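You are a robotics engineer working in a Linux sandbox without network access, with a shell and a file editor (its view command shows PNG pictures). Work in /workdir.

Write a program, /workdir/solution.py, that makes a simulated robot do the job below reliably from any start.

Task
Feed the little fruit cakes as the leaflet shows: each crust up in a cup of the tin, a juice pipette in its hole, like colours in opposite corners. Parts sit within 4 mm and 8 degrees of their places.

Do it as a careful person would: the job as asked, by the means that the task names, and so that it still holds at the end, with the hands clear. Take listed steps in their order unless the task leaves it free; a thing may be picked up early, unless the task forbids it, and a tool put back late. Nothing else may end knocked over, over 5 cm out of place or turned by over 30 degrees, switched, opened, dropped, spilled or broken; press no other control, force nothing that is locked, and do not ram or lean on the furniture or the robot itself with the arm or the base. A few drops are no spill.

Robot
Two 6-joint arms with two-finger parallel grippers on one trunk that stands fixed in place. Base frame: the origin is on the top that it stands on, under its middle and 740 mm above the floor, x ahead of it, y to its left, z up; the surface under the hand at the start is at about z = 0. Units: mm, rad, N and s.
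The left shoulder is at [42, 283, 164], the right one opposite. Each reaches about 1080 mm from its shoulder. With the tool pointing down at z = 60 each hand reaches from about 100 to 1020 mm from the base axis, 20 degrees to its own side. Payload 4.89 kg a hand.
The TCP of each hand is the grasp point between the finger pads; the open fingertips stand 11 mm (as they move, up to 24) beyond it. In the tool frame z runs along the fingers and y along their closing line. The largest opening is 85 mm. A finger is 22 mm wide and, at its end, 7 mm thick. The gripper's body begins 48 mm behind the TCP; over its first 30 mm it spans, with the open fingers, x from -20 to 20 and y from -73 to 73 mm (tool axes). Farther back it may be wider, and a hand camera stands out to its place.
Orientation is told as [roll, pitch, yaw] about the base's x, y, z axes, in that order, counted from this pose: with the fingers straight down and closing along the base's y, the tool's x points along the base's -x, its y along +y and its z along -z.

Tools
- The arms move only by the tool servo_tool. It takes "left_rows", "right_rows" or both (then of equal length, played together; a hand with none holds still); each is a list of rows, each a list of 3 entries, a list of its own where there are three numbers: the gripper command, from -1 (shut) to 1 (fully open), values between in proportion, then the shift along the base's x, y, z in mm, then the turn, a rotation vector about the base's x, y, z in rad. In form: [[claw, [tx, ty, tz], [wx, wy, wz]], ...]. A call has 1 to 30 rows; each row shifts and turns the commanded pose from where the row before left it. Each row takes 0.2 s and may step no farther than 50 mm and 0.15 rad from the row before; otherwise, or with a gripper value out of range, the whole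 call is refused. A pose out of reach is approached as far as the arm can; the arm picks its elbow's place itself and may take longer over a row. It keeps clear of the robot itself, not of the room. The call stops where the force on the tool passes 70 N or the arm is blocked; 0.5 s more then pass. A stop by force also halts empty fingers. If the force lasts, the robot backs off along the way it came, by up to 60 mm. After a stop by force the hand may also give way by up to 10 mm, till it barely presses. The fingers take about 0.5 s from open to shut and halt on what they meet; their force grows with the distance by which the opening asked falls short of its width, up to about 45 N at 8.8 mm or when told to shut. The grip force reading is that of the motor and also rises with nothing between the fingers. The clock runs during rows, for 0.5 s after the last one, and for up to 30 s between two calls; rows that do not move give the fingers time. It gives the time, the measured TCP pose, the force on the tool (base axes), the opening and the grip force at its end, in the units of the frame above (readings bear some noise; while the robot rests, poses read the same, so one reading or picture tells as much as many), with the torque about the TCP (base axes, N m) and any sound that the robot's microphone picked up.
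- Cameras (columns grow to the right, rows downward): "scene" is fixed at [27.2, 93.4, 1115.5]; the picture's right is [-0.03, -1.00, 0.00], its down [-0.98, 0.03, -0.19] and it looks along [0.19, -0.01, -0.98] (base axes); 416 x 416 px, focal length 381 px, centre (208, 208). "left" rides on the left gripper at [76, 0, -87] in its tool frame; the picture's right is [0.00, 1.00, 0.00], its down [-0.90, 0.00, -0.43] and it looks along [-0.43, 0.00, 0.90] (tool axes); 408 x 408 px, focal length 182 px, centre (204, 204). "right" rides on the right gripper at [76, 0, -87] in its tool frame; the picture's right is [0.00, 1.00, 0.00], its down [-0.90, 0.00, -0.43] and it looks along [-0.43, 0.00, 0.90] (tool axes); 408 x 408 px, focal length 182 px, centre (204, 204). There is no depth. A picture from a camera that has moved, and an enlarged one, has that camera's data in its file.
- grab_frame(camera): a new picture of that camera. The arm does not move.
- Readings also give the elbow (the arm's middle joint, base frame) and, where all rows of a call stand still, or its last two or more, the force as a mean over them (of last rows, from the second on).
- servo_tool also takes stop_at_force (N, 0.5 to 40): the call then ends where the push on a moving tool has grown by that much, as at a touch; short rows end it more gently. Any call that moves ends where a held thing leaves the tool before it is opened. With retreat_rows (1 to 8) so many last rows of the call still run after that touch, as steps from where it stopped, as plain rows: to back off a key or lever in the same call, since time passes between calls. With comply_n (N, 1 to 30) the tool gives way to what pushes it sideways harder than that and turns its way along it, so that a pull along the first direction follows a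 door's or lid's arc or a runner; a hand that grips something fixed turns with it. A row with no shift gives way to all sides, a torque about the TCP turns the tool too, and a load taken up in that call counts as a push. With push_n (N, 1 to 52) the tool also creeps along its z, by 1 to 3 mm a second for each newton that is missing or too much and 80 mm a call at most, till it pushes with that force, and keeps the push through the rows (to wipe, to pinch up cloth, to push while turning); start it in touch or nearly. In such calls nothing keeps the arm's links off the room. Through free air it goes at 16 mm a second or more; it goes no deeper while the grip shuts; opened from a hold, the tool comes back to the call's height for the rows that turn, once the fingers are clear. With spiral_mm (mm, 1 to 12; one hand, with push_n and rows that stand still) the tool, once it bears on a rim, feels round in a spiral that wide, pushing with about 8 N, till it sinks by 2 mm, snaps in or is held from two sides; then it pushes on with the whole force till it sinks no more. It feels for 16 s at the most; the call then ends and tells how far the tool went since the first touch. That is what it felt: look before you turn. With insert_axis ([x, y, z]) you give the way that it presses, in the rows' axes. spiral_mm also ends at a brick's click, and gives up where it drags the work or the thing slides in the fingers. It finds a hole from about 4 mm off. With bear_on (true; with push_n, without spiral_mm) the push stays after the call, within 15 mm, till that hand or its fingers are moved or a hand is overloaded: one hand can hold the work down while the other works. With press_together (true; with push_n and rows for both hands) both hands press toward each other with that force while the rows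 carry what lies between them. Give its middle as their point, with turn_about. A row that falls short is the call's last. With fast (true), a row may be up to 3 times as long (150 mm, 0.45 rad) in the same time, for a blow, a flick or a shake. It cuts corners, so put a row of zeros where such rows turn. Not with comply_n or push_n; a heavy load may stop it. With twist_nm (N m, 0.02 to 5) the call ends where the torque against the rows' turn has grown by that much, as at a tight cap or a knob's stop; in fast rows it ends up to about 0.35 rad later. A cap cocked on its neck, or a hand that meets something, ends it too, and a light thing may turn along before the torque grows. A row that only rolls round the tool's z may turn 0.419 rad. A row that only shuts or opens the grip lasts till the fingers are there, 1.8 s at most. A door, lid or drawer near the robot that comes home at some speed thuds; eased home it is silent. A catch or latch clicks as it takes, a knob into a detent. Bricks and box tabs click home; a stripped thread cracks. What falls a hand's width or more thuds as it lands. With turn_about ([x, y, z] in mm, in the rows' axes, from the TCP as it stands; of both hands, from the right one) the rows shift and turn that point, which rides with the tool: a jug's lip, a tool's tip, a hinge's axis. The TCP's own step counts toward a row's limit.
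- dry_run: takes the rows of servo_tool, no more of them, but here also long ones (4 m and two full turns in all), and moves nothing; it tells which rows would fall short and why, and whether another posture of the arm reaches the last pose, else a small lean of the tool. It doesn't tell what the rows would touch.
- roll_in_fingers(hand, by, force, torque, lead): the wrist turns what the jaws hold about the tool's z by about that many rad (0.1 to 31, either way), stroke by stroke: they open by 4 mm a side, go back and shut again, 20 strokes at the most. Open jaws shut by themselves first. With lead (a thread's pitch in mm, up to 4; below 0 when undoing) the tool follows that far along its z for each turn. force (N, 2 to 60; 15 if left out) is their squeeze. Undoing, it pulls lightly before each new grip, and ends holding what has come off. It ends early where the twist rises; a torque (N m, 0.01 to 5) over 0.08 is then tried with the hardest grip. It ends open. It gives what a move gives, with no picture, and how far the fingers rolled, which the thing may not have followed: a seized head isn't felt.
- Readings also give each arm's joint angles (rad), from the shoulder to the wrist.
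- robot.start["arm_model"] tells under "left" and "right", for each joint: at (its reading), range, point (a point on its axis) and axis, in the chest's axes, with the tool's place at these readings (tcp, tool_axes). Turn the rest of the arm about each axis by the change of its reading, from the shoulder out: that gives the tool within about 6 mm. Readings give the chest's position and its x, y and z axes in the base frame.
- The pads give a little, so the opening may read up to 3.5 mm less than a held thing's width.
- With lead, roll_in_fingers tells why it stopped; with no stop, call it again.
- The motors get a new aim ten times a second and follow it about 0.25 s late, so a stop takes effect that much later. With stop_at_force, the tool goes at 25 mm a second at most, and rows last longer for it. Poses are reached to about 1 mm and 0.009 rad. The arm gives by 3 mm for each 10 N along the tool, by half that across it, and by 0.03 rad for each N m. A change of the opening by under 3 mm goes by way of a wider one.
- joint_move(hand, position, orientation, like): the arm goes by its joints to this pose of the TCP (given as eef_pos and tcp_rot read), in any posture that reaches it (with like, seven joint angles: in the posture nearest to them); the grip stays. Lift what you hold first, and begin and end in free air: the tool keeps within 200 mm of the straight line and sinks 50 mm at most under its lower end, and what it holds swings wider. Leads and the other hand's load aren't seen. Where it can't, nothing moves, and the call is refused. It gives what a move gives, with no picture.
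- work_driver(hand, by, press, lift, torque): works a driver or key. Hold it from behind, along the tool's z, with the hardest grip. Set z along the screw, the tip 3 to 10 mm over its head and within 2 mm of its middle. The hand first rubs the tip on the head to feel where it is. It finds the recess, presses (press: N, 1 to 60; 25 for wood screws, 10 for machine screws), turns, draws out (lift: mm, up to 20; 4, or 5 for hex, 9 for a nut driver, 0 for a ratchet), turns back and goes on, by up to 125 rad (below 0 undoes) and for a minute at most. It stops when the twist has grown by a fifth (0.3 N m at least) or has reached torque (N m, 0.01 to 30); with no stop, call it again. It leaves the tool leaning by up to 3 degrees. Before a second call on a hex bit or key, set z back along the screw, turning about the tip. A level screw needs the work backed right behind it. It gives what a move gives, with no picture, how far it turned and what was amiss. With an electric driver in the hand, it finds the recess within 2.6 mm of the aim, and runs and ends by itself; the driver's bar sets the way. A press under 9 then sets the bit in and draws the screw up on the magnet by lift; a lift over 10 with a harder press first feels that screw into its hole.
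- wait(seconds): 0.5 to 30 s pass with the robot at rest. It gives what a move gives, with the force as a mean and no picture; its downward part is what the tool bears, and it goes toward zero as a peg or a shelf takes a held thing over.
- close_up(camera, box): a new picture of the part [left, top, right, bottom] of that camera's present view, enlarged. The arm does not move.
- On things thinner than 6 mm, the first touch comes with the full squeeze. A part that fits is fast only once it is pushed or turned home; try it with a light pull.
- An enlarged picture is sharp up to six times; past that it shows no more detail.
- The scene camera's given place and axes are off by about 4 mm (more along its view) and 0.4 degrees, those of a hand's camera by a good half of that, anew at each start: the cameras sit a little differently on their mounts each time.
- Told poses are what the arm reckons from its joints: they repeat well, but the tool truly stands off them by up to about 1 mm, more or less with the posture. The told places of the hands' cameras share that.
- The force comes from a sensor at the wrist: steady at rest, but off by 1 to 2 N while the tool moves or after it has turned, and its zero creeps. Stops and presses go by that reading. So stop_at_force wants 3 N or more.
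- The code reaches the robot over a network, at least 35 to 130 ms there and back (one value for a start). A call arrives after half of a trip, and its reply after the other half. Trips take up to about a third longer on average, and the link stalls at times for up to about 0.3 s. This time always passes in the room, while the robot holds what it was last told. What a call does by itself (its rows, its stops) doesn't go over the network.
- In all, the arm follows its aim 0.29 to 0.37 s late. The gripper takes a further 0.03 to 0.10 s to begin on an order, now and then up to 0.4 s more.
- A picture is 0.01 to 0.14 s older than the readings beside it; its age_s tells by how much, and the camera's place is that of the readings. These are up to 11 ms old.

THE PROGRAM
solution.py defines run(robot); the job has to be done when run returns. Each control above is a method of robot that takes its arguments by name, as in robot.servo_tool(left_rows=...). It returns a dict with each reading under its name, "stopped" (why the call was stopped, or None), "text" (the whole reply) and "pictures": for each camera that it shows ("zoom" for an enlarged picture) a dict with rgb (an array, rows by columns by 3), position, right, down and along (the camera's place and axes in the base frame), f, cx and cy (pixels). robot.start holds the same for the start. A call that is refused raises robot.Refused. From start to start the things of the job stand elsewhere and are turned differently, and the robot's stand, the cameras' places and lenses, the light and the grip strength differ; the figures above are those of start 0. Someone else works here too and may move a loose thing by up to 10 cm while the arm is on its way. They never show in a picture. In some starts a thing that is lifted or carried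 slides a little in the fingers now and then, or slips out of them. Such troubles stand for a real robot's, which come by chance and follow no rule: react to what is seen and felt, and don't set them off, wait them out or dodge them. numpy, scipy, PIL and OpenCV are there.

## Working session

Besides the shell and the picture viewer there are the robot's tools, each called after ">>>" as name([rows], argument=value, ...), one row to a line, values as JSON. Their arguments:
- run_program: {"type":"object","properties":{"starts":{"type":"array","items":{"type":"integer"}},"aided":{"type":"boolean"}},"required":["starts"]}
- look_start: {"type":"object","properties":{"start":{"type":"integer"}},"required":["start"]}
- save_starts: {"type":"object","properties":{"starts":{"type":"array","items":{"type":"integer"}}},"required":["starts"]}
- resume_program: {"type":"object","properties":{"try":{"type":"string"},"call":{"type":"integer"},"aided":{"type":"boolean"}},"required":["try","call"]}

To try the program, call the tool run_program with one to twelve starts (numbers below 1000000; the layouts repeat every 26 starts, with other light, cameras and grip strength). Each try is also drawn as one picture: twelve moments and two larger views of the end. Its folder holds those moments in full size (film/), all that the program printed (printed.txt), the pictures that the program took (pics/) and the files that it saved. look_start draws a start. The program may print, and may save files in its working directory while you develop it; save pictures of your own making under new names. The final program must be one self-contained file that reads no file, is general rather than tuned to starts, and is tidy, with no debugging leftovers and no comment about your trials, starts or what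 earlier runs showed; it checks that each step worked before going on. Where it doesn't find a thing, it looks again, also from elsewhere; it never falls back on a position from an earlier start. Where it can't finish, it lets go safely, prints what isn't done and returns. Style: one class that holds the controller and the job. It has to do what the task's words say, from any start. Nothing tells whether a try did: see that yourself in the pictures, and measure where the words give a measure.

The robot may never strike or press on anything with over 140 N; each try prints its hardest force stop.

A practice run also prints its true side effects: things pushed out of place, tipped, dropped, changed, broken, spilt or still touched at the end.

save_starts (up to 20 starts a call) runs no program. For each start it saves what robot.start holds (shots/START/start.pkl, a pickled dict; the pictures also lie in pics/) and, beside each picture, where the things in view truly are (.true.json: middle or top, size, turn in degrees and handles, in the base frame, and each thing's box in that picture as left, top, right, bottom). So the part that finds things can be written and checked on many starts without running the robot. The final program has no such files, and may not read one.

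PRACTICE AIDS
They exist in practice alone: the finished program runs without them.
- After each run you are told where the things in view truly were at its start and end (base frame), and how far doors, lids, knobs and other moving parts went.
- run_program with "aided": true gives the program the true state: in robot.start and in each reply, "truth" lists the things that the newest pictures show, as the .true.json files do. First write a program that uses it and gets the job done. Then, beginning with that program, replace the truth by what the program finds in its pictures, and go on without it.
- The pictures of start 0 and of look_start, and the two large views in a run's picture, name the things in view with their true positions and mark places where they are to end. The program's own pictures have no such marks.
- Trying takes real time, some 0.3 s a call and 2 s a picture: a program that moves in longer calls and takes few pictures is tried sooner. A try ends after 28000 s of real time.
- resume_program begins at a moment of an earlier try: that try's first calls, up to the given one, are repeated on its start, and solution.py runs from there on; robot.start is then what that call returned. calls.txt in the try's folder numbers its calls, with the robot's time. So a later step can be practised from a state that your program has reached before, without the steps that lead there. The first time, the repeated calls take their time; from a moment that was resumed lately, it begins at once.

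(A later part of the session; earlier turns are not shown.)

```bash
cd /workdir && cat src/10_geom.py src/20_motion.py src/30_camera.py
```

```text
class CakeFeeder:
    """The controller and the job. A step that fails raises RuntimeError; the job then looks again and goes on."""

    def __init__(self, robot):
        self.robot = robot
        self.troubles = (RuntimeError, robot.Refused)
        self.state = dict(robot.start)
        self.width = {hand: FULL_OPENING for hand in HANDS}
        self.held = {hand: None for hand in HANDS}
        self.mount = {hand: np.zeros(6) for hand in HANDS}
        self.white = {}
        self.random = np.random.default_rng(0)
        self.calibrated = set()
        self.active = "left"
        # Until the room has been seen, the arms keep near the trunk and above anything that may stand on the table.
        self.walls = Record(back=680.0, left=540.0)
        self.boxes = {"unseen": Record(centre=np.zeros(3), axes=np.eye(3), half=np.array([2e3, 2e3, 300]), margin=0)}
        self.failed_postures = {hand: np.zeros((0, 6)) for hand in HANDS}
        self.visited = {hand: [] for hand in HANDS}
        self.parts = []
        self.lost = False
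        self.link_balls = [(count, self.chain(a, b, radius)) for count, a, b, radius in LINKS]
        self.link_index = np.concatenate([[index] * len(balls) for index, (_, balls) in enumerate(self.link_balls)])
        self.trunk_balls = np.vstack([self.chain(*capsule) for capsule in TRUNK])

    # ------------------------------------------------------------------ geometry

    @staticmethod
    def unit(vectors):
        vectors = np.asarray(vectors, float)
        return vectors / np.maximum(np.linalg.norm(vectors, axis=-1, keepdims=True), 1e-9)

    @staticmethod
    def turn(rotation_vectors):
        return Rotation.from_rotvec(rotation_vectors).as_matrix()

    @staticmethod
    def turn_between(start, end):
        return Rotation.from_matrix(end @ start.T).as_rotvec()

    def tool_axes(self, yaw, pitch=0.0, roll=0.0):
        """The tool pointing down, leaned about its closing line and across it, then turned about the vertical."""
        return self.turn([0, 0, yaw]) @ self.turn([roll, 0, 0]) @ self.turn([0, pitch, 0]) @ DOWN

    # ---------------------------------------------------------------- kinematics

    def link_frames(self, joints):
        """For many postures, the motion of each link of the left arm away from the zero posture."""
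        rotation, shift, frames = np.eye(3)[None], np.zeros((1, 3)), []
        for angles, point, axis in zip(np.atleast_2d(joints).T, JOINT_POINTS, JOINT_AXES):
            turned = rotation @ self.turn(angles[:, None] * axis)
            rotation, shift = turned, shift + rotation @ point - turned @ point
            frames.append((rotation, shift))
        return frames

    def forward(self, hand, joints):
        rotation, shift = self.link_frames(joints)[-1]
        mirror = MIRROR[hand]
        return (rotation @ ZERO_TCP + shift) * mirror, rotation @ ZERO_TOOL * np.outer(mirror, mirror)

    def inverse(self, hand, positions, rotations):
        """Elbow-up joint angles for many poses; NaN where a pose is out of reach."""
        mirror = MIRROR[hand]
        rotations = np.reshape(rotations, (-1, 3, 3)) * np.outer(mirror, mirror)
        x, y, z = (np.reshape(positions, (-1, 3)) * mirror - HAND_LENGTH * rotations[:, :, 2] - JOINT_POINTS[0]).T
        reach = np.sqrt(np.maximum(x * x + y * y - WRIST_SIDE ** 2, 0))
        pan = np.arctan2(-WRIST_SIDE, reach) - np.arctan2(y, x)
        wrist = self.turn(pan[:, None] * UP) @ rotations @ ZERO_TOOL.T
        pitch = np.arctan2(wrist[:, 0, 1], wrist[:, 2, 1])
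        ahead, above = reach - WRIST_LINK * np.cos(pitch), z + WRIST_LINK * np.sin(pitch)
        bend = (ahead ** 2 + above ** 2 - UPPER_ARM ** 2 - FOREARM ** 2) / (2 * UPPER_ARM * FOREARM)
        elbow = np.arccos(np.clip(bend, -1, 1))
        lift = np.arctan2(ahead, above) - np.arctan2(FOREARM * np.sin(elbow), UPPER_ARM + FOREARM * np.cos(elbow))
        joints = np.stack([pan, lift, elbow, lift + elbow - pitch, np.arccos(np.clip(wrist[:, 1, 1], -1, 1)),
                           np.arctan2(wrist[:, 1, 0], -wrist[:, 1, 2])], axis=1)
        joints[(reach < 90) | (joints < JOINT_LOW).any(1) | (joints > JOINT_HIGH).any(1)] = np.nan
        return joints

    def pose(self, hand):
        turned = Rotation.from_euler("xyz", self.state[hand + "_tcp_rot"]).as_matrix()
        return np.array(self.state[hand + "_eef_pos"], float), turned @ DOWN

    def joints(self, hand):
        return np.delete(np.array(self.state[hand + "_joint angles"], float), 2)

    # ---------------------------------------------------------------- clearance

    @staticmethod
    def fingertip(width):
        """How far the fingertips stand beyond the TCP at this opening."""
        return np.sqrt(57.0 ** 2 - (width / 2 - 5.5) ** 2) - 32.7

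    def hand_balls(self, width, load=None):
        """Balls (x, y, z, radius) that fill the gripper, its camera and its load, in the tool frame."""
        tip, half = self.fingertip(width), width / 2
        balls = [(0, 0, -100, 40), (82, 0, -99, 21), (58, 0, -112, 10), (-46, 0, -90, 19), (-46, 0, -106, 19)]
        for side, edge in itertools.product((-1, 1), repeat=2):
            balls += [(7.5 * edge, side * (half + 3.5), tip - back, 4) for back in (3.5, 11)]
            balls += [(6 * edge, side * (half + 6), tip - back, 6) for back in (20, 30)]
            balls += [(6 * edge, side * (half + 12), tip - 46, 13), (5 * edge, side * (half + 19), tip - 62, 14),
                      (5 * edge, side * (0.6 * half + 33), -74, 15), (8 * edge, side * 22, -72, 24)]
        if load is not None:
            radius, half_length = SIZE[load.kind]
            reach = max(half_length - radius, 0) * load.axis
            balls += list(self.chain(load.centre - reach, load.centre + reach, 1.25 * radius))
        return np.array(balls, float)


    @staticmethod
    def chain(start, end, radius):
        """Balls (x, y, z, radius) that fill a capsule."""
        count = int(np.linalg.norm(np.subtract(end, start)) / (0.8 * radius)) + 2
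        return np.linspace([*start, radius], [*end, radius], count)

    @staticmethod
    def carried(balls, positions, rotations):
        """The same balls for each of many poses."""
        centres = balls[:, :3] @ rotations.transpose(0, 2, 1) + positions[:, None]
        return np.concatenate([centres, np.broadcast_to(balls[:, 3:], centres.shape[:2] + (1,))], axis=2)

    def arm_balls(self, hand, joints):
        frames = self.link_frames(joints)
        balls = [self.carried(balls, *frames[count - 1][::-1]) for count, balls in self.link_balls]
        return np.concatenate(balls, axis=1) * np.append(MIRROR[hand], 1)

    def foot_balls(self, hand):
        return self.chain((60, 420, 10), (60, 420, 50), 77) * np.append(MIRROR[hand], 1)

    def standing_balls(self, hand, joints=None):
        """One whole arm, as it stands or in the given posture."""
        joints = self.joints(hand) if joints is None else joints
        tool = self.hand_balls(self.state[hand + "_opening"], self.held[hand])
        return np.vstack([self.arm_balls(hand, joints)[0], self.carried(tool, *self.forward(hand, joints))[0],
                          self.foot_balls(hand)])

    @staticmethod
    def outside(excess):
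        """Signed distance to a solid, from how far a point lies beyond each pair of its faces."""
        return np.linalg.norm(np.maximum(excess, 0), axis=-1) + np.minimum(excess.max(axis=-1), 0)

    def box_distance(self, box, points):
        return self.outside(np.abs((points - box.centre) @ box.axes) - box.half)

    @staticmethod
    def box_shift(before, after):
        """How far a box has moved, at its edge."""
        return np.linalg.norm((after.centre - before.centre)[:, None] + (after.axes - before.axes) * after.half,
                              axis=0).max()

    def part_distance(self, part, points):
        offset = points - part.centre
        along = offset @ part.axis
        across = np.sqrt(np.maximum((offset ** 2).sum(-1) - along ** 2, 0))
        return self.outside(np.stack([across, np.abs(along)], axis=-1) - SIZE[part.kind])

    @staticmethod
    def gap(moving, fixed):
        """For each posture, the least distance between two sets of balls."""
        if fixed.ndim == 2:
            apart = cdist(moving[..., :3].reshape(-1, 3), fixed[:, :3]).reshape(*moving.shape[:2], -1)
        else:
            apart = np.linalg.norm(moving[:, :, None, :3] - fixed[:, None, :, :3], axis=-1)
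        return (apart - moving[:, :, 3:] - fixed[..., None, :, 3]).min(axis=(1, 2))

    def slack(self, hand, joints, width, load=None, ignore=None, floor=0.0, other=None):
        """For many postures, the room left beyond the safety margins; below zero where one is broken."""
        joints = np.atleast_2d(joints)
        result = np.full(len(joints), -np.inf)
        valid = ~np.isnan(joints[:, 0])
        if not valid.any():
            return result
        positions, rotations = self.forward(hand, joints[valid])
        tool = self.hand_balls(width, load)
        gripper, arm = self.carried(tool, positions, rotations), self.arm_balls(hand, joints[valid])
        link = self.link_index
        outer = np.concatenate([gripper, arm[:, link >= 4]], axis=1)
        margin = np.concatenate([np.where(tool[:, 3] < 7, 1.5, 4.0), np.full((link >= 4).sum(), 10.0)])
        points, padded = outer[..., :3], outer[..., 3] + margin
        distances = [points[..., 2] - floor]
        distances += [self.box_distance(box, points) - box.margin for box in self.boxes.values()]
        distances += [self.part_distance(part, points) for part in self.parts if part is not ignore]
        whole = np.concatenate([gripper, arm[:, link >= 1]], axis=1)
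        wrist = np.concatenate([gripper, arm[:, link >= 5]], axis=1)
        result[valid] = np.min([
            (np.min(distances, axis=0) - padded).min(axis=1),
            self.walls.back - 15 - (whole[..., 0] + whole[..., 3]).max(axis=1),
            self.walls.left - 15 - (whole[..., 1] + whole[..., 3]).max(axis=1),
            self.gap(whole, self.trunk_balls) - 7,
            0.4 * (self.gap(whole, self.standing_balls(OTHER[hand], other)) - 25),
            0.4 * (self.gap(wrist, arm[:, link <= 1]) - 18),
            0.4 * (self.gap(wrist, self.foot_balls(hand)) - 22),
            self.gap(wrist, arm[:, link <= 3]) - 15,
            self.gap(gripper, arm[:, link == 4]) - 10,
            np.linalg.norm((positions - HAND_LENGTH * rotations[:, :, 2] - JOINT_POINTS[0] * MIRROR[hand])[:, :2],
                           axis=1) - 175], axis=0)
        return result

    # ------------------------------------------------------------------- moving

    def way_is_free(self, hand, start, end, floor, ends):
        """Whether the straight line in joint space keeps some extra room, less near the ends of the whole path."""
        count = int(np.abs((end - start) * JOINT_WEIGHT).sum() / 25) + 2
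        postures = np.linspace(start, end, count)
        needed = np.full(count, 12.0)
        for posture, room in ends:
            needed = np.minimum(needed, room - 2 + 0.05 * np.abs((postures - posture) * JOINT_WEIGHT).sum(axis=1))
        return bool((self.slack(hand, postures, self.width[hand], self.held[hand], floor=floor) >= needed).all())

    def plan_path(self, hand, goal):
        """Postures that lead to the goal above all things on the table, or None."""
        start, width, load = self.joints(hand), self.width[hand], self.held[hand]
        for floor in (TRAVEL_FLOOR, 70.0, 0.0):
            room = self.slack(hand, [start, goal], width, load, floor=floor)
            if room.min() >= 0:
                break
        if room[1] < -2:
            return None
        ends = list(zip((start, goal), room))
        if self.way_is_free(hand, start, goal, floor, ends):
            return [start, goal]
        positions, rotations = self.forward(hand, [start, goal])
        for spread in (0.25, 0.5, 0.8, 0.5, 0.8):
            shifts = [rise * UP for rise in (50, 120, 220, 320)] + [-back * rotations[:, :, 2] for back in (60, 140)]
            shifts += list(self.random.normal(0, 160 * spread, (5, 3)) + 40 * UP)
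            drawn = start + self.random.random((150, 1)) * (goal - start) + self.random.normal(0, spread, (150, 6))
            drawn = np.vstack([self.inverse(hand, positions + shift, rotations) for shift in shifts]
                              + self.visited[hand][-8:] * (spread > 0.3) + [np.clip(drawn, JOINT_LOW, JOINT_HIGH)])
            nodes = np.vstack([start, goal, drawn[self.slack(hand, drawn, width, load, floor=floor) > 12][:60]])
            heights = (load is not None) * np.maximum(self.forward(hand, nodes)[0][:, 2] - positions[:, 2].max(), 0)
            lengths, checked = cdist(nodes * JOINT_WEIGHT, nodes * JOINT_WEIGHT) + 60 + heights + heights[:, None], {}
            for _ in range(120):
                before = dijkstra(lengths, indices=1, return_predecessors=True)[1]
                if before[0] < 0:
                    break
                route = [0]
                while route[-1] != 1:
                    route.append(before[route[-1]])
                for a, b in zip(route, route[1:]):
                    if (a, b) not in checked:
                        checked[a, b] = checked[b, a] = self.way_is_free(hand, nodes[a], nodes[b], floor, ends)
                    if not checked[a, b]:
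                        lengths[a, b] = lengths[b, a] = 0
                        break
                else:
                    return list(nodes[route])
        return None

    def servo(self, hand, steps, **options):
        """Plays (shift, turn) steps at the present opening; returns why the robot stopped, or None."""
        claw = float(np.clip(2 * self.width[hand] / FULL_OPENING - 1, -1, 1))
        rows = [[claw, [float(v) for v in shift], [float(v) for v in turn]] for shift, turn in steps]
        reply = self.robot.servo_tool(**{hand + "_rows": rows}, **options)
        self.state.update(reply)
        for side, load in self.held.items():
            if load and self.state[side + "_opening"] < self.width[side] + 1.2:
                self.held[side] = None
                raise RuntimeError(f"the {NAMES[load.kind]} slipped out of the fingers")
        return reply["stopped"]

    def follow(self, hand, poses, rest=1, **options):
        """Moves the tool through close poses; returns why the robot stopped, or None."""
        poses = list(poses) + [poses[-1]] * rest
        for first in range(0, len(poses), 30):
            chain = [self.pose(hand)] + poses[first:first + 30]
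            steps = [(b[0] - a[0], self.turn_between(a[1], b[1])) for a, b in zip(chain, chain[1:])]
            if np.linalg.norm(steps[0][0]) > 49.9 or np.linalg.norm(steps[0][1]) > 0.149:
                return "fell short"
            stopped = self.servo(hand, steps, **options)
            if stopped:
                return stopped
        return None

    @staticmethod
    def eased(rows):
        """Shares of a way that would take so many rows at full speed, with a gentle start and end."""
        steps = np.array([0.4] + [1.0] * max(int(np.ceil(rows - 1.2)), 0) + [0.55, 0.25])
        return np.cumsum(steps) / steps.sum()

    def glide(self, hand, position, rotation, step=25.0, **options):
        """A straight move; returns why the robot stopped, or None."""
        start, start_rotation = self.pose(hand)
        turn = self.turn_between(start_rotation, rotation)
        shares = self.eased(max(np.linalg.norm(position - start) / step, np.linalg.norm(turn) / 0.12))
        return self.follow(hand, [(start + share * (position - start), self.turn(share * turn) @ start_rotation)
                                  for share in shares], **options)

    def is_at(self, hand, position, rotation, tolerance=4.0):
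        here, turned = self.pose(hand)
        return (np.linalg.norm(here - position) < tolerance
                and np.linalg.norm(self.turn_between(turned, rotation)) < 0.04)

    def travel(self, hand, goal):
        """Takes the arm to a posture round all known obstacles; tells whether it got there."""
        target = [value[0] for value in self.forward(hand, goal)]
        for _ in range(2):
            if self.is_at(hand, *target, tolerance=1.5):
                return True
            path = self.plan_path(hand, goal)
            if path is None:
                return False
            self.visited[hand] += path[:-1]
            poses = []
            for start, end in zip(path, path[1:]):
                positions, rotations = self.forward(hand, np.linspace(start, end, 21))
                turns = Rotation.from_matrix(rotations[1:] @ rotations[:-1].transpose(0, 2, 1)).magnitude()
                rows = max(20 * np.linalg.norm(np.diff(positions, axis=0), axis=1).max() / 42,
                           20 * turns.max() / 0.135, np.abs(end - start).max() / 0.16)
                poses += zip(*self.forward(hand, start + self.eased(rows)[:, None] * (end - start)))
            if self.follow(hand, poses):
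                return False
            if self.is_at(hand, *target):
                return True
        return False

    def set_opening(self, hand, width, rows=3):
        self.width[hand] = float(np.clip(width, 0, FULL_OPENING))
        self.servo(hand, [(np.zeros(3), np.zeros(3))] * rows)
        return self.state[hand + "_opening"]

    # ------------------------------------------------------------------ cameras

    def shoot(self, camera, box=None):
        """A new picture, or an enlarged part of it, with the robot's shape at that moment."""
        if box is None:
            picture = self.robot.grab_frame(camera=camera)["pictures"][camera]
        else:
            picture = self.robot.close_up(camera=camera, box=[int(edge) for edge in box])["pictures"]["zoom"]
        told_axes = Rotation.from_matrix(np.column_stack([picture[k] for k in ("right", "down", "along")]))
        shot = Record(camera=camera, rgb=np.ascontiguousarray(picture["rgb"]), f=picture["f"], masks={},
                      middle=np.array([picture["cx"], picture["cy"]]) - 0.5,
                      told=(np.array(picture["position"], float), told_axes.as_matrix()),
                      robot=np.vstack([self.trunk_balls] + [self.standing_balls(hand) for hand in HANDS]))
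        return self.mounted(shot, self.mount.get(camera, np.zeros(6)))

    def mounted(self, shot, mount):
        """Sets where the picture was taken from: the told place, corrected by the mount's error."""
        position, axes = shot.told
        shot.position, shot.axes = position + axes @ mount[:3], axes @ self.turn(mount[3:])
        return shot

    @staticmethod
    def project(shot, points):
        local = (points - shot.position) @ shot.axes
        return shot.middle + shot.f * local[..., :2] / np.maximum(local[..., 2:], 1.0)

    def rays(self, shot, pixels):
        flat = (np.asarray(pixels, float) - shot.middle) / shot.f
        return self.unit(flat @ shot.axes[:, :2].T + shot.axes[:, 2])

    def on_level(self, shot, pixels, height):
        rays = self.rays(shot, pixels)
        return shot.position + rays * (height - shot.position[2]) / np.minimum(rays[..., 2:], -1e-3)

    @staticmethod
    def behind(eye, points, balls, margin):
        """Which points the balls hide from the eye."""
        offsets, centres = points - eye, balls[:, :3] - eye
        lengths = np.linalg.norm(offsets, axis=-1, keepdims=True)
        along = offsets / lengths @ centres.T
        nearest = np.clip(along, 0, lengths)
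        squared = (centres ** 2).sum(axis=1) - 2 * nearest * along + nearest ** 2
        return ((squared < (balls[:, 3] + margin) ** 2) & (along > 20)).any(axis=-1)

    @staticmethod
    def behind_box(eye, points, box, margin):
        """Which points a box hides from the eye."""
        start, way = (eye - box.centre) @ box.axes, (points - eye) @ box.axes + 1e-9
        shares = np.stack([(side * (box.half + margin) - start) / way for side in (-1, 1)])
        return np.maximum(shares.min(axis=0).max(axis=-1), 0) < np.minimum(shares.max(axis=0).min(axis=-1), 1)

    def in_view(self, shot, points, margin=4.0):
        pixels = self.project(shot, points)
        inside = ((pixels > 1) & (pixels < np.array(shot.rgb.shape[1::-1]) - 2)).all(axis=-1)
        if "leaflet" in self.boxes:
            inside &= ~self.behind_box(shot.position, points, self.boxes["leaflet"], 3.0)
        return inside & ~self.behind(shot.position, points, shot.robot, margin)

    def sample(self, shot, image, points):
        """Values of an image of this shot at a two-dimensional array of points."""
        pixels = self.project(shot, points).astype(np.float32)
        return cv2.remap(image, pixels[..., 0], pixels[..., 1], cv2.INTER_LINEAR, borderMode=cv2.BORDER_REPLICATE)

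    @staticmethod
    def grid(low, high, step, height):
        x, y = np.meshgrid(np.arange(low[0], high[0], step), np.arange(low[1], high[1], step), indexing="ij")
        return np.stack([x, y, np.full(x.shape, float(height))], axis=-1)

    def grid_in_view(self, shot, grid):
        """Which points of a grid near the table top the shot shows."""
        key = ("in view", "leaflet" in self.boxes)
        if key not in shot.masks:
            rows, columns = shot.rgb.shape[:2]
            pixels = np.stack(np.meshgrid(np.arange(2, columns, 4), np.arange(2, rows, 4)), axis=-1)
            seen = self.in_view(shot, self.on_level(shot, pixels, 20)).astype(np.uint8)
            seen[[0, -1]] = seen[:, [0, -1]] = 0
            shot.masks[key] = cv2.resize(seen, (columns, rows), interpolation=cv2.INTER_NEAREST)
        return self.sample(shot, shot.masks[key], grid) > 0

    def camera_now(self, hand):
        position, rotation = self.pose(hand)
        picture = self.robot.start["pictures"][hand]
        view = Record(told=(position + rotation @ CAMERA_PLACE, rotation @ CAMERA_AXES), f=picture["f"],
                      middle=np.array([picture["cx"], picture["cy"]]), size=picture["rgb"].shape[0])
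        return self.mounted(view, self.mount[hand])

    def zoom(self, hand, point, radius):
        """An enlarged picture of a ball of space, from where the hand is."""
        view = self.camera_now(hand)
        corners = self.project(view, point + radius * np.vstack([view.axes.T, -view.axes.T]))
        side = int(np.clip(np.ptp(corners, axis=0).max(), view.size / 6, view.size))
        corner = np.clip(np.round(self.project(view, point) - side / 2), 0, view.size - side)
        return self.shoot(hand, [*corner, *(corner + side)] if side < 0.9 * view.size else None)

    def effort(self, hand, joints):
        return np.linalg.norm((joints - self.joints(hand)) * JOINT_WEIGHT, axis=-1)

    def sight_is_free(self, hand, joints, eye, point, radius, ignore):
        """Whether nothing known would stand between the eye and a ball of space."""
        line = self.unit(point - eye)
        across = np.linalg.svd(line[None])[2][1:]
        targets = point - radius * line + radius * np.vstack([across, -across, np.zeros(3)])
        balls = [self.standing_balls(hand, joints), self.standing_balls(OTHER[hand]), self.trunk_balls]
        if self.behind(eye, targets, np.vstack(balls), 5.0).any():
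            return False
        points = np.linspace(0.75 * targets + 0.25 * targets[-1], eye, 40).reshape(-1, 3)
        return (all(self.box_distance(box, points).min() > -3 for box in self.boxes.values())
                and all(self.part_distance(part, points).min() > -3 for part in self.parts if part is not ignore))

    def look_at(self, hand, point, radius, earlier=(), distance=210.0, ignore=None):
        """Takes the camera to a slanting view of a point, unlike the earlier ones; returns the picture or None."""
        leans = [(0, 0), (-0.4, 0), (0.4, 0), (0, -0.45), (0, 0.45)]
        rotations = np.array([self.tool_axes(yaw, *lean) for yaw in np.radians(range(0, 360, 30)) for lean in leans])
        sights = self.unit([[-0.3, 0, 1], [0.0, 0, 1], [-0.2, 0.45, 1], [-0.2, -0.45, 1]])
        sights = np.vstack([sights * distance, sights * distance * 1.5])
        sights, rotations = np.tile(sights, (len(rotations), 1)), np.repeat(rotations, len(sights), axis=0)
        eyes = point - np.einsum("nij,nj->ni", rotations, sights)
        joints = self.inverse(hand, eyes - rotations @ CAMERA_PLACE, rotations)
        towards = self.unit(eyes - point)
        cost = (self.effort(hand, joints) + 900 * np.abs(np.arccos(np.minimum(towards[:, 2], 1)) - 0.6)
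                + 2 * np.linalg.norm(sights, axis=1))
        for shot in earlier:
            cost += 1500 * np.maximum(0.85 - np.linalg.norm(towards - self.unit(shot.position - point), axis=1), 0)
        cost[self.slack(hand, joints, self.width[hand], self.held[hand], floor=TRAVEL_FLOOR) < 12] = np.inf
        choices = (index for index in np.argsort(cost)[:np.isfinite(cost).sum()]
                   if self.sight_is_free(hand, joints[index], eyes[index], point, 0.6 * radius, ignore))
        for index in itertools.islice(choices, 3):
            if self.travel(hand, joints[index]):
                return self.zoom(hand, point, radius)
        return None
```

```bash
cd /workdir && cat src/35_calib.py src/40_vision.py
```

```text
    def table_matches(self, first, second, grid):
        """Pixels of two shots that show the same specks of the table top."""
        patch, search, flat, usable = 12, 12, [], True
        for shot in (first, second):
            grey = cv2.cvtColor(shot.rgb, cv2.COLOR_RGB2GRAY).astype(np.float32)
            grey = np.log(self.sample(shot, grey, grid) + 15)
            flat.append(cv2.GaussianBlur(grey, (0, 0), 1.0) - cv2.GaussianBlur(grey, (0, 0), 4))
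            usable = usable & self.grid_in_view(shot, grid) & (self.sample(shot, self.mask(shot, "table"), grid) > 0.5)
        usable = ndimage.minimum_filter(usable, 2 * patch + 9)
        pairs, wide = [], patch + search
        for i, j in itertools.product(*(range(wide, size - wide, patch) for size in grid.shape[:2])):
            if not usable[i, j]:
                continue
            match = cv2.matchTemplate(flat[1][i - wide:i + wide + 1, j - wide:j + wide + 1],
                                      flat[0][i - patch:i + patch + 1, j - patch:j + patch + 1], cv2.TM_CCOEFF_NORMED)
            a, b = np.unravel_index(match.argmax(), match.shape)
            if match[a, b] > 0.65:
                shift = np.append(self.peaks(np.stack([match[:, b], match[a]])) - search, 0)
                moved = grid[i, j] + shift * (grid[1, 0, 0] - grid[0, 0, 0])
                pairs.append([self.project(first, grid[i, j]), self.project(second, moved)])
        return np.reshape(pairs, (-1, 2, 2))

    @staticmethod
    def peaks(rows):
        """Where each row has its maximum, to a fraction of a step."""
        index = np.clip(rows.argmax(axis=1), 1, rows.shape[1] - 2)
        before, at, after = (rows[np.arange(len(rows)), index + step] for step in (-1, 0, 1))
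        return index + np.clip((after - before) / (2 * np.maximum(2 * at - before - after, 1e-9)), -1, 1)

    def fit_mount(self, hand, shots, spot):
        """Finds how the hand's camera sits on its mount, so that all shots agree about the table top."""
        grid = self.grid(spot[:2] - 270, spot[:2] + 270, 1.5, 0)

        def disagreement(mount):
            apart = [self.on_level(self.mounted(first, mount), pixels[:, 0], 0)
                     - self.on_level(self.mounted(second, mount), pixels[:, 1], 0) for first, second, pixels in pairs]
            return np.append(np.vstack(apart)[:, :2], mount * [0.1, 0.1, 0.1, 50, 50, 50])

        for _ in range(2):
            pairs = [(a, b, self.table_matches(a, b, grid)) for a, b in itertools.combinations(shots, 2)]
            fit = least_squares(disagreement, self.mount[hand], loss="soft_l1", f_scale=0.3, x_scale="jac")
            self.mount[hand] = fit.x
            for shot in shots:
                self.mounted(shot, fit.x)
        return (np.abs(fit.fun) < 1).sum() > 100

    # ---------------------------------------------------------- finding things

    def mask(self, shot, name):
        """How much each pixel looks like a material, from 0 to 1."""
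        if shot.camera not in self.white:
            pixels = shot.rgb.reshape(-1, 3).astype(np.float32)
            pixels = pixels[np.ptp(pixels, axis=1) < 0.35 * pixels.max(axis=1)]
            brightness = pixels.mean(axis=1)
            self.white[shot.camera] = np.median(pixels[brightness > 0.6 * np.percentile(brightness, 97)], axis=0)
        if name not in shot.masks:
            blur = 0.6 if shot.f < 400 else 1.0
            balanced = (cv2.GaussianBlur(shot.rgb.astype(np.float32), (0, 0), blur) + 2) / self.white[shot.camera]
            hue, saturation, value = cv2.split(cv2.cvtColor(balanced, cv2.COLOR_RGB2HSV))
            channels = ((hue + 180) % 360 - 180, saturation, value)
            shot.masks[name] = np.minimum.reduce([np.interp(channel, limits, (0, 1, 1, 0)) for channel, limits
                                                  in zip(channels, COLOURS[name]) if limits]).astype(np.float32)
        return shot.masks[name]

    def evidence(self, shots, names, grid):
        """For each material, the share of the shots that show it at each point of a grid."""
        seen = [self.grid_in_view(shot, grid) for shot in shots]
        count = np.maximum(np.sum(seen, axis=0), 1)
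        return [(sum(view * self.sample(shot, self.mask(shot, name), grid) for shot, view in zip(shots, seen))
                 / count).astype(np.float32) for name in names]

    @staticmethod
    def best_match(grid, terms, yaws, reach, allowed=True):
        """Place, yaw and score where weighted regions (weight, map, test in the thing's own axes) match best."""
        step = grid[1, 0, 0] - grid[0, 0, 0]
        x, y = np.mgrid[-(reach // step):reach // step + 1, -(reach // step):reach // step + 1] * step
        best = (None, 0.0, -np.inf)
        for yaw in yaws:
            u, v = np.cos(yaw) * x + np.sin(yaw) * y, np.cos(yaw) * y - np.sin(yaw) * x
            score = 0.0
            for weight, values, region in terms:
                kernel = region(u, v).astype(np.float32)
                score = score + weight * cv2.filter2D(values, -1, kernel / kernel.sum(), borderType=cv2.BORDER_CONSTANT)
            score = score * allowed
            if score.max() > best[2]:
                best = (grid[np.unravel_index(score.argmax(), score.shape)], yaw, score.max())
        return best

    def find_walls(self, shots):
        """The walls stand where the dark, speckled table top ends, ahead and to the left."""
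        for shot in shots:
            grey = np.log(cv2.cvtColor(shot.rgb, cv2.COLOR_RGB2GRAY).astype(np.float32) + 10)
            specks = cv2.blur(np.abs(cv2.GaussianBlur(grey, (0, 0), 0.8) - cv2.GaussianBlur(grey, (0, 0), 2)), (5, 5))
            dark = self.mask(shot, "table")
            shot.masks["speckled"] = dark * (specks > 0.45 * np.median(specks[:len(dark) // 2][dark[:len(dark) // 2] > 0.5]))
        grid = self.grid((50, -450), (900, 950), 4.0, 0)
        top = ndimage.binary_opening(cv2.blur(self.evidence(shots, ["speckled"], grid)[0], (3, 3)) > 0.6, iterations=2)
        ahead, left = grid[top.sum(axis=1) > 35, 0, 0], grid[0, top.sum(axis=0) > 45, 1]
        if len(ahead) and len(left):
            self.walls = Record(back=ahead.max(), left=left.max())

    def find_leaflet(self, shots):
        """Finds the leaflet by its white lower edge on the dark table."""
        known = self.boxes.pop("leaflet", None)
        grid = self.grid((200, -500), (self.walls.back, self.walls.left), 4.0, 0)
        white, = self.evidence(shots, ["white"], grid)
        half = LEAFLET_WIDTH / 2
        foot, yaw, score = self.best_match(grid, [
            (1.0, white, lambda u, v: (u > 0) & (u < 16) & (np.abs(v) < half)),
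            (-0.8, white, lambda u, v: (u < 0) & (u > -16) & (np.abs(v) < half)),
            (0.2, white, lambda u, v: (u > 0) & (u < 16) & (np.abs(np.abs(v) - half + 12) < 12)),
            (-0.2, white, lambda u, v: (u > 0) & (u < 16) & (np.abs(np.abs(v) - half - 12) < 12))],
            np.radians(np.arange(-40, 40, 1.0)), half + 30)
        if score > 0.45:
            axes = self.turn(yaw * UP) @ self.turn([0, -LEAFLET_SLOPE, 0])
            known = Record(centre=foot + axes[:, 0] * LEAFLET_HEIGHT / 2, axes=axes, margin=7.0,
                           half=np.array([LEAFLET_HEIGHT / 2 + 3, half + 6, 3.0]))
        if known is None:
            raise RuntimeError("the leaflet was not found")
        self.boxes["leaflet"] = known
        self.boxes.pop("unseen", None)

    def find_box(self, name, shots):
        """Finds the tin, the board or the rack; tells whether it did."""
        length, width, height = BOX_SIZE[name]
        grid = self.grid((-100, -520), (self.walls.back, self.walls.left), 4.0, height)
        white, wood = self.evidence(shots, ["white", "wood"], grid)

        def band(low, high):
            return lambda u, v: np.abs(np.maximum(np.abs(u) - length / 2, np.abs(v) - width / 2)
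                                       - (low + high) / 2) < (high - low) / 2

        def from_cup(u, v):
            return np.hypot(np.abs(u) - CUP_OFFSET, np.abs(v) - CUP_OFFSET)

        terms = {"tin": [(1.0, white, lambda u, v: band(-90, -2)(u, v) & (from_cup(u, v) > 32)),
                         (-0.8, white, lambda u, v: from_cup(u, v) < 25), (-0.4, white, band(2, 12))],
                 "board": [(0.6, white, band(-90, -8)), (0.8, wood, band(-7, 0)), (-0.5, white, band(0, 12))],
                 "rack": [(1.2, wood, band(-30, 0)), (-0.5, wood, band(0, 12))]}[name]
        yaws = np.radians(np.arange(-45, 45 if length == width else 135, 3.0))
        top, yaw, score = self.best_match(grid, terms, yaws, 140)
        box = Record(centre=top - UP * height / 2, axes=self.turn(yaw * UP), half=np.array(BOX_SIZE[name]) / 2,
                     margin=0.5 if name == "tin" else 1.5)
        if score < 0.4 or self.fit_box(box, shots, "white" if name == "tin" else "light") < 0.25:
            return False
        self.boxes[name] = box
        return True

    def find_part(self, kind, shots, mistaken):
        """The rough place of the body of a part not yet listed: where the most shots show its colour; or None."""
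        radius, heights, needed = (30.0, (25, 45), 0.3) if kind == "cake" else (7.0, (8, 22, 36, 55, 73), 0.17)
        for shot in shots:
            shot.masks["new"] = self.mask(shot, kind).copy()
            rows, columns = np.indices(shot.rgb.shape[:2])
            for part in self.parts + mistaken:
                (column, row), depth = self.project(shot, self.body(part)), (part.centre - shot.position) @ shot.axes[:, 2]
                size = shot.f * (SIZE[part.kind][0] + 15) / max(depth, 50)
                shot.masks["new"][np.hypot(columns - column, rows - row) < size] *= 0.45 * (part.kind != kind)
        grids = [self.grid(TABLE_CORNER, (self.walls.back, self.walls.left), 3.0, height) for height in heights]
        disc = (np.hypot(*np.mgrid[-10:11, -10:11]) * 3.0 <= radius).astype(np.float32)
        scores = np.array([cv2.filter2D(self.evidence(shots, ["new"], grid)[0], -1, disc / disc.sum())
                           for grid in grids])
        level, i, j = np.unravel_index(scores.argmax(), scores.shape)
        return grids[level][i, j] if scores.max() > needed else None

    @staticmethod
    def body(part):
        """The middle of a part's coloured body: the whole of a cake, the bulb of a pipette."""
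        return part.centre + BODY_HEIGHT[part.kind] * part.axis

    @staticmethod
    def part_at(kind, body, axis, exact=False):
        return Record(kind=kind, centre=body - BODY_HEIGHT[kind] * axis, axis=axis, exact=exact)

    # ------------------------------------------------------------ exact fitting

    def edge_offsets(self, shot, name, points, normals, reach):
        """How far (mm) the edge of a material lies outside each outline point; NaN where none shows."""
        scale = shot.f / ((points - shot.position) @ shot.axes[:, 2])
        step = max(reach / 12, 0.4 / np.median(scale))
        spread = np.arange(-18, 19) * step * scale[:, None]
        pixels = (self.project(shot, points)[:, None] + spread[..., None] * normals[:, None]).astype(np.float32)
        values = cv2.remap(self.mask(shot, name), pixels[..., 0], pixels[..., 1], cv2.INTER_LINEAR,
                           borderMode=cv2.BORDER_REPLICATE)
        drop = ndimage.correlate1d(values, [1 / 6] * 6 + [0] + [-1 / 6] * 6, axis=1)[:, 6:-6]
        strength = drop * (1 - 0.3 * np.linspace(-1, 1, drop.shape[1]) ** 2)
        if reach <= FINE_REACH:
            colours = cv2.remap(shot.rgb, pixels[..., 0], pixels[..., 1], cv2.INTER_LINEAR).astype(np.float32)
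            slope = np.linalg.norm(ndimage.gaussian_filter1d(colours, 2.0, axis=1, order=1), axis=2)[:, 6:-6]
            strength = slope * np.clip(3 * drop / np.maximum(drop.max(axis=1, keepdims=True), 0.01), 0, 1)
        return np.where(drop.max(axis=1) > 0.35, (self.peaks(strength) - 12) * step, np.nan)

    def edge_equations(self, shot, name, points, normals, reach, centre):
        """Rows that tie a small shift and turn of the points about the centre to the measured edge offsets."""
        if len(points) == 0:
            return np.zeros((0, 7))
        local = (points - shot.position) @ shot.axes
        pull = np.column_stack([normals, -(normals * local[:, :2]).sum(axis=1) / local[:, 2]]) @ shot.axes.T
        return np.column_stack([pull, np.cross(points - centre, pull),
                                self.edge_offsets(shot, name, points, normals, reach)])

    @staticmethod
    def solve_edges(equations, reach, sigma, drift):
        """The robust shift and turn for edge equations, held softly to where the fit began."""
        equations = equations[~np.isnan(equations[:, 6])]
        matrix, offsets, change = equations[:, :6], equations[:, 6], np.zeros(6)
        stiffness = (max(reach / 3, 1.0) / np.asarray(sigma)) ** 2
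        for _ in range(5):
            weighted = matrix.T / (1 + ((offsets - matrix @ change) / (reach / 4)) ** 2)
            change = np.linalg.solve(weighted @ matrix + np.diag(stiffness), weighted @ offsets - stiffness * drift)
        return change

    def fit_box(self, box, shots, name):
        """Lays the upper edge of a box on the shots; returns the share of its edge that agrees."""
        signs = np.array([[1, 0], [0, 1], [-1, 0], [0, -1]])
        outward = np.repeat(np.column_stack([signs, np.zeros(4)]), 20, axis=0)
        local = (outward + np.cross(UP, outward) * np.tile(np.linspace(-0.8, 0.8, 20), 4)[:, None] + UP) * box.half
        cakes = np.array([[*part.centre, 36.0] for part in self.parts if part.kind == "cake"]).reshape(-1, 4)
        for reach in (9.0, 5.0, 3.0):
            points, equations = box.centre + local @ box.axes.T, []
            along = np.cross(UP, outward) @ box.axes.T
            for shot in shots:
                normals = self.unit(self.project(shot, points + along) - self.project(shot, points)) @ [[0, 1], [-1, 0]]
                seen = self.in_view(shot, points) & ~self.behind(shot.position, points, cakes, 0.0)
                equations.append(self.edge_equations(shot, name, points[seen], normals[seen], reach, box.centre))
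            equations = np.vstack(equations)
            change = self.solve_edges(equations, reach, [10, 10, 1e-4, 1e-6, 1e-6, 0.1], 0.0)
            box.centre, box.axes = box.centre + change[:3], self.turn(change[3:]) @ box.axes
        return (np.abs(equations[:, 6]) < 1.5).sum() / max(len(equations), 30)

    def outline(self, shot, part, rings):
        """Points on the outline of a convex piece of a part, and their outward normals in the picture."""
        across = np.linalg.svd(part.axis[None])[2][1:]
        angles = np.linspace(0, 2 * np.pi, 48, endpoint=False)
        circle = np.column_stack([np.cos(angles), np.sin(angles)]) @ across
        points = np.vstack([part.centre + height * part.axis + radius * circle for height, radius in rings])
        pixels = self.project(shot, points)
        order = cv2.convexHull(pixels.astype(np.float32), returnPoints=False)[:, 0]
        order = np.append(order, order[0])
        sides = np.diff(pixels[order], axis=0)
        walked = np.append(0, np.cumsum(np.linalg.norm(sides, axis=1)))
        stops = np.linspace(0, walked[-1], 72, endpoint=False)
        spaced = np.column_stack([np.interp(stops, walked, column) for column in points[order].T])
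        normals = self.unit(sides[np.searchsorted(walked, stops, side="right") - 1]) @ [[0, -1], [1, 0]]
        return spaced, normals

    def part_equations(self, shot, part, reach):
        """Edge equations for the outline of a part's body, as far as nothing known hides it."""
        body = self.body(part)
        points, normals = self.outline(shot, part, BODY[part.kind])
        others = np.reshape([[*self.body(other), SIZE[other.kind][0]] for other in self.parts if other.exact
                             and np.linalg.norm(self.body(other) - body) > 1.5 * SIZE[part.kind][0]], (-1, 4))
        seen = self.in_view(shot, points, 2.0) & ~self.behind(shot.position, points, others, 0.0)
        for box in self.boxes.values():
            if self.box_distance(box, part.centre) < 60:
                seen &= ~self.behind_box(shot.position, points, box, -1.0)
        near_cake = any(other.kind == "cake" and self.part_distance(other, body) < 45 for other in self.parts)
        colour = "grape with sheen" if part.kind == "grape" and not near_cake else part.kind
        return self.edge_equations(shot, colour, points[seen], normals[seen], reach, body)

    def load_equations(self, shot, part, reach):
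        """Edge equations for a held part. A bulb mirrors the black gripper, so of a pipette the stem's ends count."""
        if part.kind == "cake":
            return self.edge_equations(shot, "cake", *self.outline(shot, part, CAKE), reach, part.centre)
        if "stem" not in shot.masks:
            blue = cv2.GaussianBlur(shot.rgb[..., 2].astype(np.float32), (0, 0), 1.0)
            level = np.percentile(self.sample(shot, blue, part.centre - np.arange(10, 40)[:, None, None] * part.axis), 75)
            shot.masks["stem"] = self.mask(shot, "pale") * np.clip(2.5 * blue / np.float32(level + 1) - 0.75, 0, 1)
        root = self.project(shot, part.centre)
        tipward = self.unit(self.project(shot, part.centre - part.axis) - root)
        points, normals = self.outline(shot, part, STEM_TIP)
        tip = np.resize(np.flatnonzero(normals @ tipward > 0), 36)
        rim, outward = self.outline(shot, part, BULB[:2])
        aside = np.abs((self.project(shot, rim) - root) @ [tipward[1], -tipward[0]]) + 1e3 * (outward @ tipward < 0)
        neck = np.resize(np.argsort(aside)[:3], 30)
        return self.edge_equations(shot, "stem", np.vstack([points[tip], rim[neck]]),
                                   np.vstack([normals[tip], -outward[neck]]), reach, self.body(part))

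    def fit_part(self, guess, shots, sigma=(20.0, 20.0, 1.0, 1.0), reach=12.0, in_hand=False):
        """Lays a part's outline on the shots; its quality is the share of the outline that agrees.

        Sigma tells how far it may be from the guess: sideways, in height, in tilt and in yaw.
        """
        part, measure = guess, self.load_equations if in_hand else self.part_equations
        reaches = [size for size in (12.0, 12.0, 8.0, 5.0, 5.0, 3.0, 3.0) if size <= reach] + [FINE_REACH] * 3
        for reach in reaches:
            equations = np.vstack([measure(shot, part, reach) for shot in shots])
            drift = np.append(self.body(part) - self.body(guess), np.cross(guess.axis, part.axis))
            equations[:, 3:6] -= np.outer(equations[:, 3:6] @ part.axis, part.axis)
            change = self.solve_edges(equations, reach, np.repeat(sigma, (2, 1, 2, 1)), drift)
            part = self.part_at(part.kind, self.body(part) + change[:3], self.turn(change[3:]) @ part.axis, exact=True)
        part.quality = np.nansum(np.exp(-(equations[:, 6] / 0.6) ** 2)) / max(len(equations), 30)
        return part

    def likely_bodies(self, kind, shots, point):
        """Up to three places near a point where all shots show the colour of a part, the best first."""
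        space = np.array([self.grid(point[:2] - 45, point[:2] + 46, 3.0, height) for height in range(0, 100, 3)])
        filled = np.min([self.sample(shot, self.mask(shot, kind), np.vstack(space)) for shot in shots], axis=0)
        filled = filled.reshape(space.shape[:3]) * (1 - np.linalg.norm((space - point) * [1, 1, 0.5], axis=-1) / 150)
        for other in self.parts:
            if other.exact:
                filled[self.part_distance(other, space) < 2] = 0
        for name in self.boxes.keys() & {"board", "rack"}:
            filled[self.box_distance(self.boxes[name], space) < 0] = 0
        filled = ndimage.gaussian_filter(filled, 4.7 if kind == "cake" else 2.5, mode="constant")
        peaks = (filled == ndimage.maximum_filter(filled, 5)) & (filled >= 0.4 * filled.max())
        return space[peaks][np.argsort(-filled[peaks])[:3]]

    def stem_shows(self, shot, part):
        """How clearly a thin white line shows where a pipette's stem should be, from 0 to 1."""
        across = self.unit(np.cross(part.axis, part.centre - shot.position))
        line = part.centre - np.arange(6, 30, 2)[:, None] * part.axis
        left, middle, right = self.sample(shot, self.mask(shot, "white"), line + np.outer((-5, 0, 5), across)[:, None])
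        return np.clip(middle - np.maximum(left, right), 0, 1).mean()

    def merit(self, fit, shots):
        """How well a fitted pose explains the shots; nothing for a pose that can't be."""
        if any(other.exact and self.part_distance(other, self.body(fit)) < 0 for other in self.parts):
            return 0.0
        if fit.kind == "cake":
            return fit.quality
        return (fit.axis[2] > -0.8) * (fit.quality + 0.25 * np.mean([self.stem_shows(shot, fit) for shot in shots]))

    def recognise(self, kind, shots, point):
        """The best fit of a part near a point, whichever way it stands or lies; or None."""
        level = [np.array([np.cos(yaw), np.sin(yaw), 0]) for yaw in np.radians(range(0, 360, 45))]
        fits = []
        for body in self.likely_bodies(kind, shots, point):
            fits += [self.fit_part(self.part_at(kind, body, axis), shots, reach=12.0 if kind == "cake" else 8.0)
                     for axis in [UP, -UP] + level + [self.unit(axis + UP) for axis in level[::2]]]
            if any(self.merit(fit, shots) > SURE_FIT for fit in fits):
                break
        best = max(fits, key=lambda fit: self.merit(fit, shots))
        reverse = self.fit_part(self.part_at(kind, self.body(best), -best.axis), shots, reach=5.0)
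        best = max(best, reverse, key=lambda fit: self.merit(fit, shots))
        if self.merit(best, shots) < 0.1:
            return None
        for ground in [0.0] + [height for _, _, height in BOX_SIZE.values()]:
            bulb = np.append(self.body(best)[:2], ground + LYING_HEIGHT[kind])
            if kind != "cake" and abs(best.axis[2]) < 0.2 and abs(self.body(best)[2] - bulb[2]) < 2.5:
                flat = self.fit_part(self.part_at(kind, bulb, self.unit(best.axis * [1, 1, 0])), shots,
                                     sigma=(5.0, 0.03, 0.003, 0.3), reach=5.0)
                if flat.quality > best.quality - 0.15:
                    return flat
        return best
```

```bash
cd /workdir && cat src/50_plan.py
```

```text
    # ---------------------------------------------------------- choosing grasps

    def part_frames(self, axis, across, spins=(0.0,)):
        """Frames with z along an axis and y towards a direction, spun about that axis."""
        y = self.unit(across - axis * (axis @ across))
        return np.column_stack([np.cross(y, axis), y, axis]) @ self.turn(np.outer(spins, UP))

    def tool_poses(self, grip, part, like=None):
        """Tool poses that bring a part, held as in the grip, to this place: all round it, or the one like another."""
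        if like is None:
            level = np.cross(UP, part.axis) if abs(part.axis[2]) < 0.98 else LEFT
            frames = self.part_frames(part.axis, level, np.radians(range(0, 360, 15)))
        else:
            frames = self.part_frames(part.axis, like @ grip.across)
        rotations = frames @ self.part_frames(grip.axis, grip.across)[0].T
        return part.centre - rotations @ grip.centre, rotations

    def grip(self, kind, axis, width, hold, seats):
        """A way to hold a part, told as its place in the tool frame; not every grip serves to seat it."""
        height, sideways, depth, cost = hold
        return Record(kind=kind, centre=np.array([sideways, 0.0, self.fingertip(width) - depth]) - height * axis,
                      axis=axis, across=AHEAD if axis[1] else LEFT, squeeze=END_SQUEEZE if axis[1] else SQUEEZE,
                      width=width, seats=seats, cost=cost)

    def grips(self, kind):
        """Grips across the body and, to free a part that lies against something, on the stem or on both ends."""
        (radius, half_length), grips = SIZE[kind], []
        for angle in np.radians(range(-180, 180, 15)):
            axis = np.array([np.sin(angle), 0.0, -np.cos(angle)])
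            for height, sideways, depth, cost in HOLDS[kind]:
                # A cake held off its middle tends to turn; a bulb that leans to the camera hides the stem from it.
                cost += 12 * abs(height * axis[0]) if kind == "cake" else 200 * (axis[0] > 0.1)
                grips.append(self.grip(kind, axis, 2 * radius, (height, sideways, depth, cost),
                                       seats=kind == "cake" or axis[0] < 0.3))
            if kind != "cake" and abs(axis[0]) > 0.8:
                grips += [self.grip(kind, axis, 4.0, (height, 0, 4, 400), seats=False) for height in (-15, -27)]
        return grips + [self.grip(kind, axis, 2 * half_length, (0, sideways, 5, 500 + 30 * abs(sideways)), seats=False)
                        for axis in (LEFT, -LEFT) for sideways in (0, 4, -4, 7, -7)]

    @staticmethod
    def lean_cost(lean):
        return np.where(lean < MAX_LEAN, 250 * (lean + lean ** 2), np.inf)

    def stance(self, hand, grip, place, cost=0.0):
        """A hand that takes or leaves a part at one place. Its cost is an estimate till its pose is settled."""
        lean = abs(np.arccos(np.clip(-grip.axis[2], -1, 1)) - np.arccos(np.clip(place.axis[2], -1, 1)))
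        return Record(hand=hand, grip=grip, place=place, fixed_cost=cost, cost=cost + 60 + float(self.lean_cost(lean)),
                      settled=False)

    def settle(self, stance, ignore):
        """Gives a stance its cheapest pose that is free all the way down, and the true cost."""
        hand, width = stance.hand, stance.grip.width
        parked = self.posture(OTHER[hand], *PARK[OTHER[hand]])
        positions, rotations = self.tool_poses(stance.grip, stance.place)
        rises = UP - rotations[:, :, 1] * rotations[:, 2:, 1]
        extra = np.zeros(len(rises))
        if stance.place is ignore and np.linalg.norm(ignore.centre[:2]) < 130:
            # The trunk's bracket overhangs this place: the hand may also come along its fingers.
            rises, extra = np.vstack([rises, -rotations[:, :, 2]]), np.append(extra, extra + 300)
            positions, rotations = np.tile(positions, (2, 1)), np.tile(rotations, (2, 1, 1))
        rises *= (HOVER - stance.place.centre[2]) / np.maximum(rises[:, 2:], 0.1)
        joints, failed = self.inverse(hand, positions, rotations), self.failed_postures[hand]
        failures = ((cdist(joints, failed) < 0.2) + 0.15 * (cdist(joints[:, :5], failed[:, :5]) < 0.1)).sum(axis=1)
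        least = (stance.fixed_cost + extra + self.lean_cost(np.arccos(np.clip(-rotations[:, 2, 2], -1, 1)))
                 + 0.2 * self.effort(hand, self.inverse(hand, positions + rises, rotations)) + 1e3 * failures)
        least[np.abs(rotations[:, 2, 1]) > MAX_ROLL] = np.inf
        stance.settled, stance.cost = True, np.inf
        for play, penalty in PLAYS:
            play, cost = min(play, FULL_OPENING - width), least + penalty
            alive = np.flatnonzero(cost < stance.cost)
            for share, opening in ((0, width + play), (0, width), (0.2, width + play), (0.55, width + play),
                                   (1, FULL_OPENING)):
                if len(alive):
                    joints = self.inverse(hand, positions[alive] + share * rises[alive], rotations[alive])
                    room = self.slack(hand, joints, opening, ignore=ignore, other=parked)
                    cost[alive] += 8 * np.clip(10 - room, 0, 10)
                    alive = alive[(room > 3 * share) & (cost[alive] < stance.cost)]
            if len(alive):
                best = alive[cost[alive].argmin()]
                vars(stance).update(cost=cost[best], position=positions[best], rotation=rotations[best],
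                                    rise=rises[best], opening=width + play)

    def riders(self, part):
        """The pipettes that stick in a cake."""
        return [other for other in self.parts if part.kind == "cake" != other.kind
                and np.linalg.norm(other.centre - part.centre - PIPETTE_SEAT * part.axis) < 12]

    def way_out(self, stance):
        """The shortest free shift that draws a gripped pipette out from under the tin's rim or the like."""
        hand, part = stance.hand, stance.place
        if part.kind == "cake" or part.centre[2] > 12:
            return np.zeros(3)
        shifts = np.array([np.zeros(3)] + [[length * np.cos(yaw), length * np.sin(yaw), 2.0] for length
                                           in range(5, 61, 5) for yaw in np.radians(range(0, 360, 20))])
        points = (shifts[:, None] + part.centre + np.outer((-33, 0, 33), part.axis)) * [1, 1, 0] + 25 * UP
        trunk = (np.linalg.norm(points[..., None, :] - self.trunk_balls[:, :3], axis=-1) - self.trunk_balls[:, 3])
        clear = np.minimum(self.box_distance(self.boxes["tin"], points), trunk.min(axis=-1)).min(axis=1) > 3
        for shift in shifts[clear]:
            way = stance.position + np.array([shift / 2, shift, shift + 0.3 * stance.rise, shift + stance.rise])
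            if self.slack(hand, self.inverse(hand, way, np.array([stance.rotation] * 4)), stance.grip.width).min() > -1:
                return shift
        return np.zeros(3)

    def cheapest(self, plans, ignore=None):
        """The cheapest plan, a list of stances, that can be carried out; or None."""
        def total(plan):
            return sum(stance.cost for stance in plan)

        best, limit = None, np.inf
        for plan in sorted(plans, key=total):
            for stance in plan:
                if not stance.settled and total(plan) < limit:
                    self.settle(stance, ignore)
            if total(plan) < limit:
                best, limit = plan, total(plan)
        return best

    def free_spots(self, part):
        """A few roomy places on the table or the board where a part can be set down."""
        spots = self.grid((160, -440), (self.walls.back - 100, self.walls.left - 100), 20.0, 0).reshape(-1, 3)
        others = [other for other in self.parts if other is not part]
        fixed = np.vstack([self.trunk_balls] + [self.foot_balls(hand) for hand in HANDS])
        if "board" in self.boxes:
            board = self.boxes["board"]
            spots = np.vstack([spots, board.centre + self.grid((-30, -30), (31, 31), 30.0, board.half[2])
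                               .reshape(-1, 3) @ board.axes.T])
        points = spots + 12 * UP
        room = np.min([self.box_distance(box, points) + 1e3 * (name == "board") * (spots[:, 2] > 0)
                       for name, box in self.boxes.items()] + [self.part_distance(other, points) for other in others]
                      + [(cdist(points, fixed[:, :3]) - fixed[:, 3]).min(axis=1) - 70], axis=0)
        room[self.behind_box(np.array([0.0, 0.0, 100.0]), points, self.boxes["leaflet"], 20.0)] = 0
        merit = np.minimum(room, 110) - 0.08 * np.linalg.norm(spots - self.boxes["tin"].centre, axis=1)
        chosen = []
        for index in np.argsort(-merit):
            if room[index] > 55 and all(np.linalg.norm(spots[index] - spot) > 90 for spot, _ in chosen):
                chosen.append((spots[index], 3 * (110 - merit[index])))
        return chosen[:7]

    def regrasps(self, part):
        """Stances that take a part up from a resting place by a better grip; each bears the cost that remains."""
        level = [np.array([np.cos(yaw), np.sin(yaw), 0]) for yaw in np.radians(range(0, 360, 60))]
        if part.kind == "cake":
            rests = [(UP, 25.0, 0, 1), (-UP, 25.0, 135, 3)] + [(self.unit(a + 0.07 * UP), 26.3, 45, 2) for a in level]
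        else:
            rests = [(axis, 7.4, 45, 1) for axis in level]
        grips, spots, stances = sorted(self.grips(part.kind), key=lambda grip: grip.cost), self.free_spots(part), []
        for axis, height, angle, moves in rests:
            fitting = [grip for grip in grips if grip.seats and abs(grip.axis[2] + np.cos(np.radians(angle))) < 0.01]
            for spot, cost in spots:
                place = Record(kind=part.kind, centre=spot + height * UP, axis=axis, seat=None)
                stances += [self.stance(hand, grip, place, cost + moves * REGRASP_COST + self.change_cost(hand))
                            for hand in HANDS for grip in fitting[:2 if part.kind == "cake" else 8]]
        return stances

    def change_cost(self, hand):
        return 150 * (hand != self.active) + 200 * (hand not in self.calibrated)

    def deliveries(self, hand, grip, seat, regrasps):
        """Plans that leave a part, held in this grip, at its seat or at a resting place."""
        plans, puts = [], {}
        if seat and grip.seats:
            # Where the fingers would meet the crust, a pipette is let go with its stem part of the way in.
            for short in (0,) if grip.kind == "cake" else (0, 6, 12):
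                place = Record(kind=seat.kind, centre=seat.centre + short * UP, axis=UP, seat=seat.seat)
                plans.append([self.stance(hand, grip, place, 120 * short)])
        for regrasp in regrasps:
            if id(regrasp.place) not in puts:
                puts[id(regrasp.place)] = self.stance(hand, grip, regrasp.place)
            plans.append([puts[id(regrasp.place)], regrasp])
        return [plan for plan in plans if plan[0].cost < np.inf]

    def plan_pick(self, part, seat):
        """A plan that takes a part to its seat, or else to a resting place; or None."""
        picks = [self.stance(hand, grip, part, grip.cost + self.change_cost(hand))
                 for hand in HANDS for grip in self.grips(part.kind)]

        def best(seat, regrasps):
            return self.cheapest([[pick] + plan for pick in picks if pick.cost < np.inf
                                  for plan in self.deliveries(pick.hand, pick.grip, seat, regrasps)], part)

        return best(seat, []) or best(None, self.regrasps(part))
```

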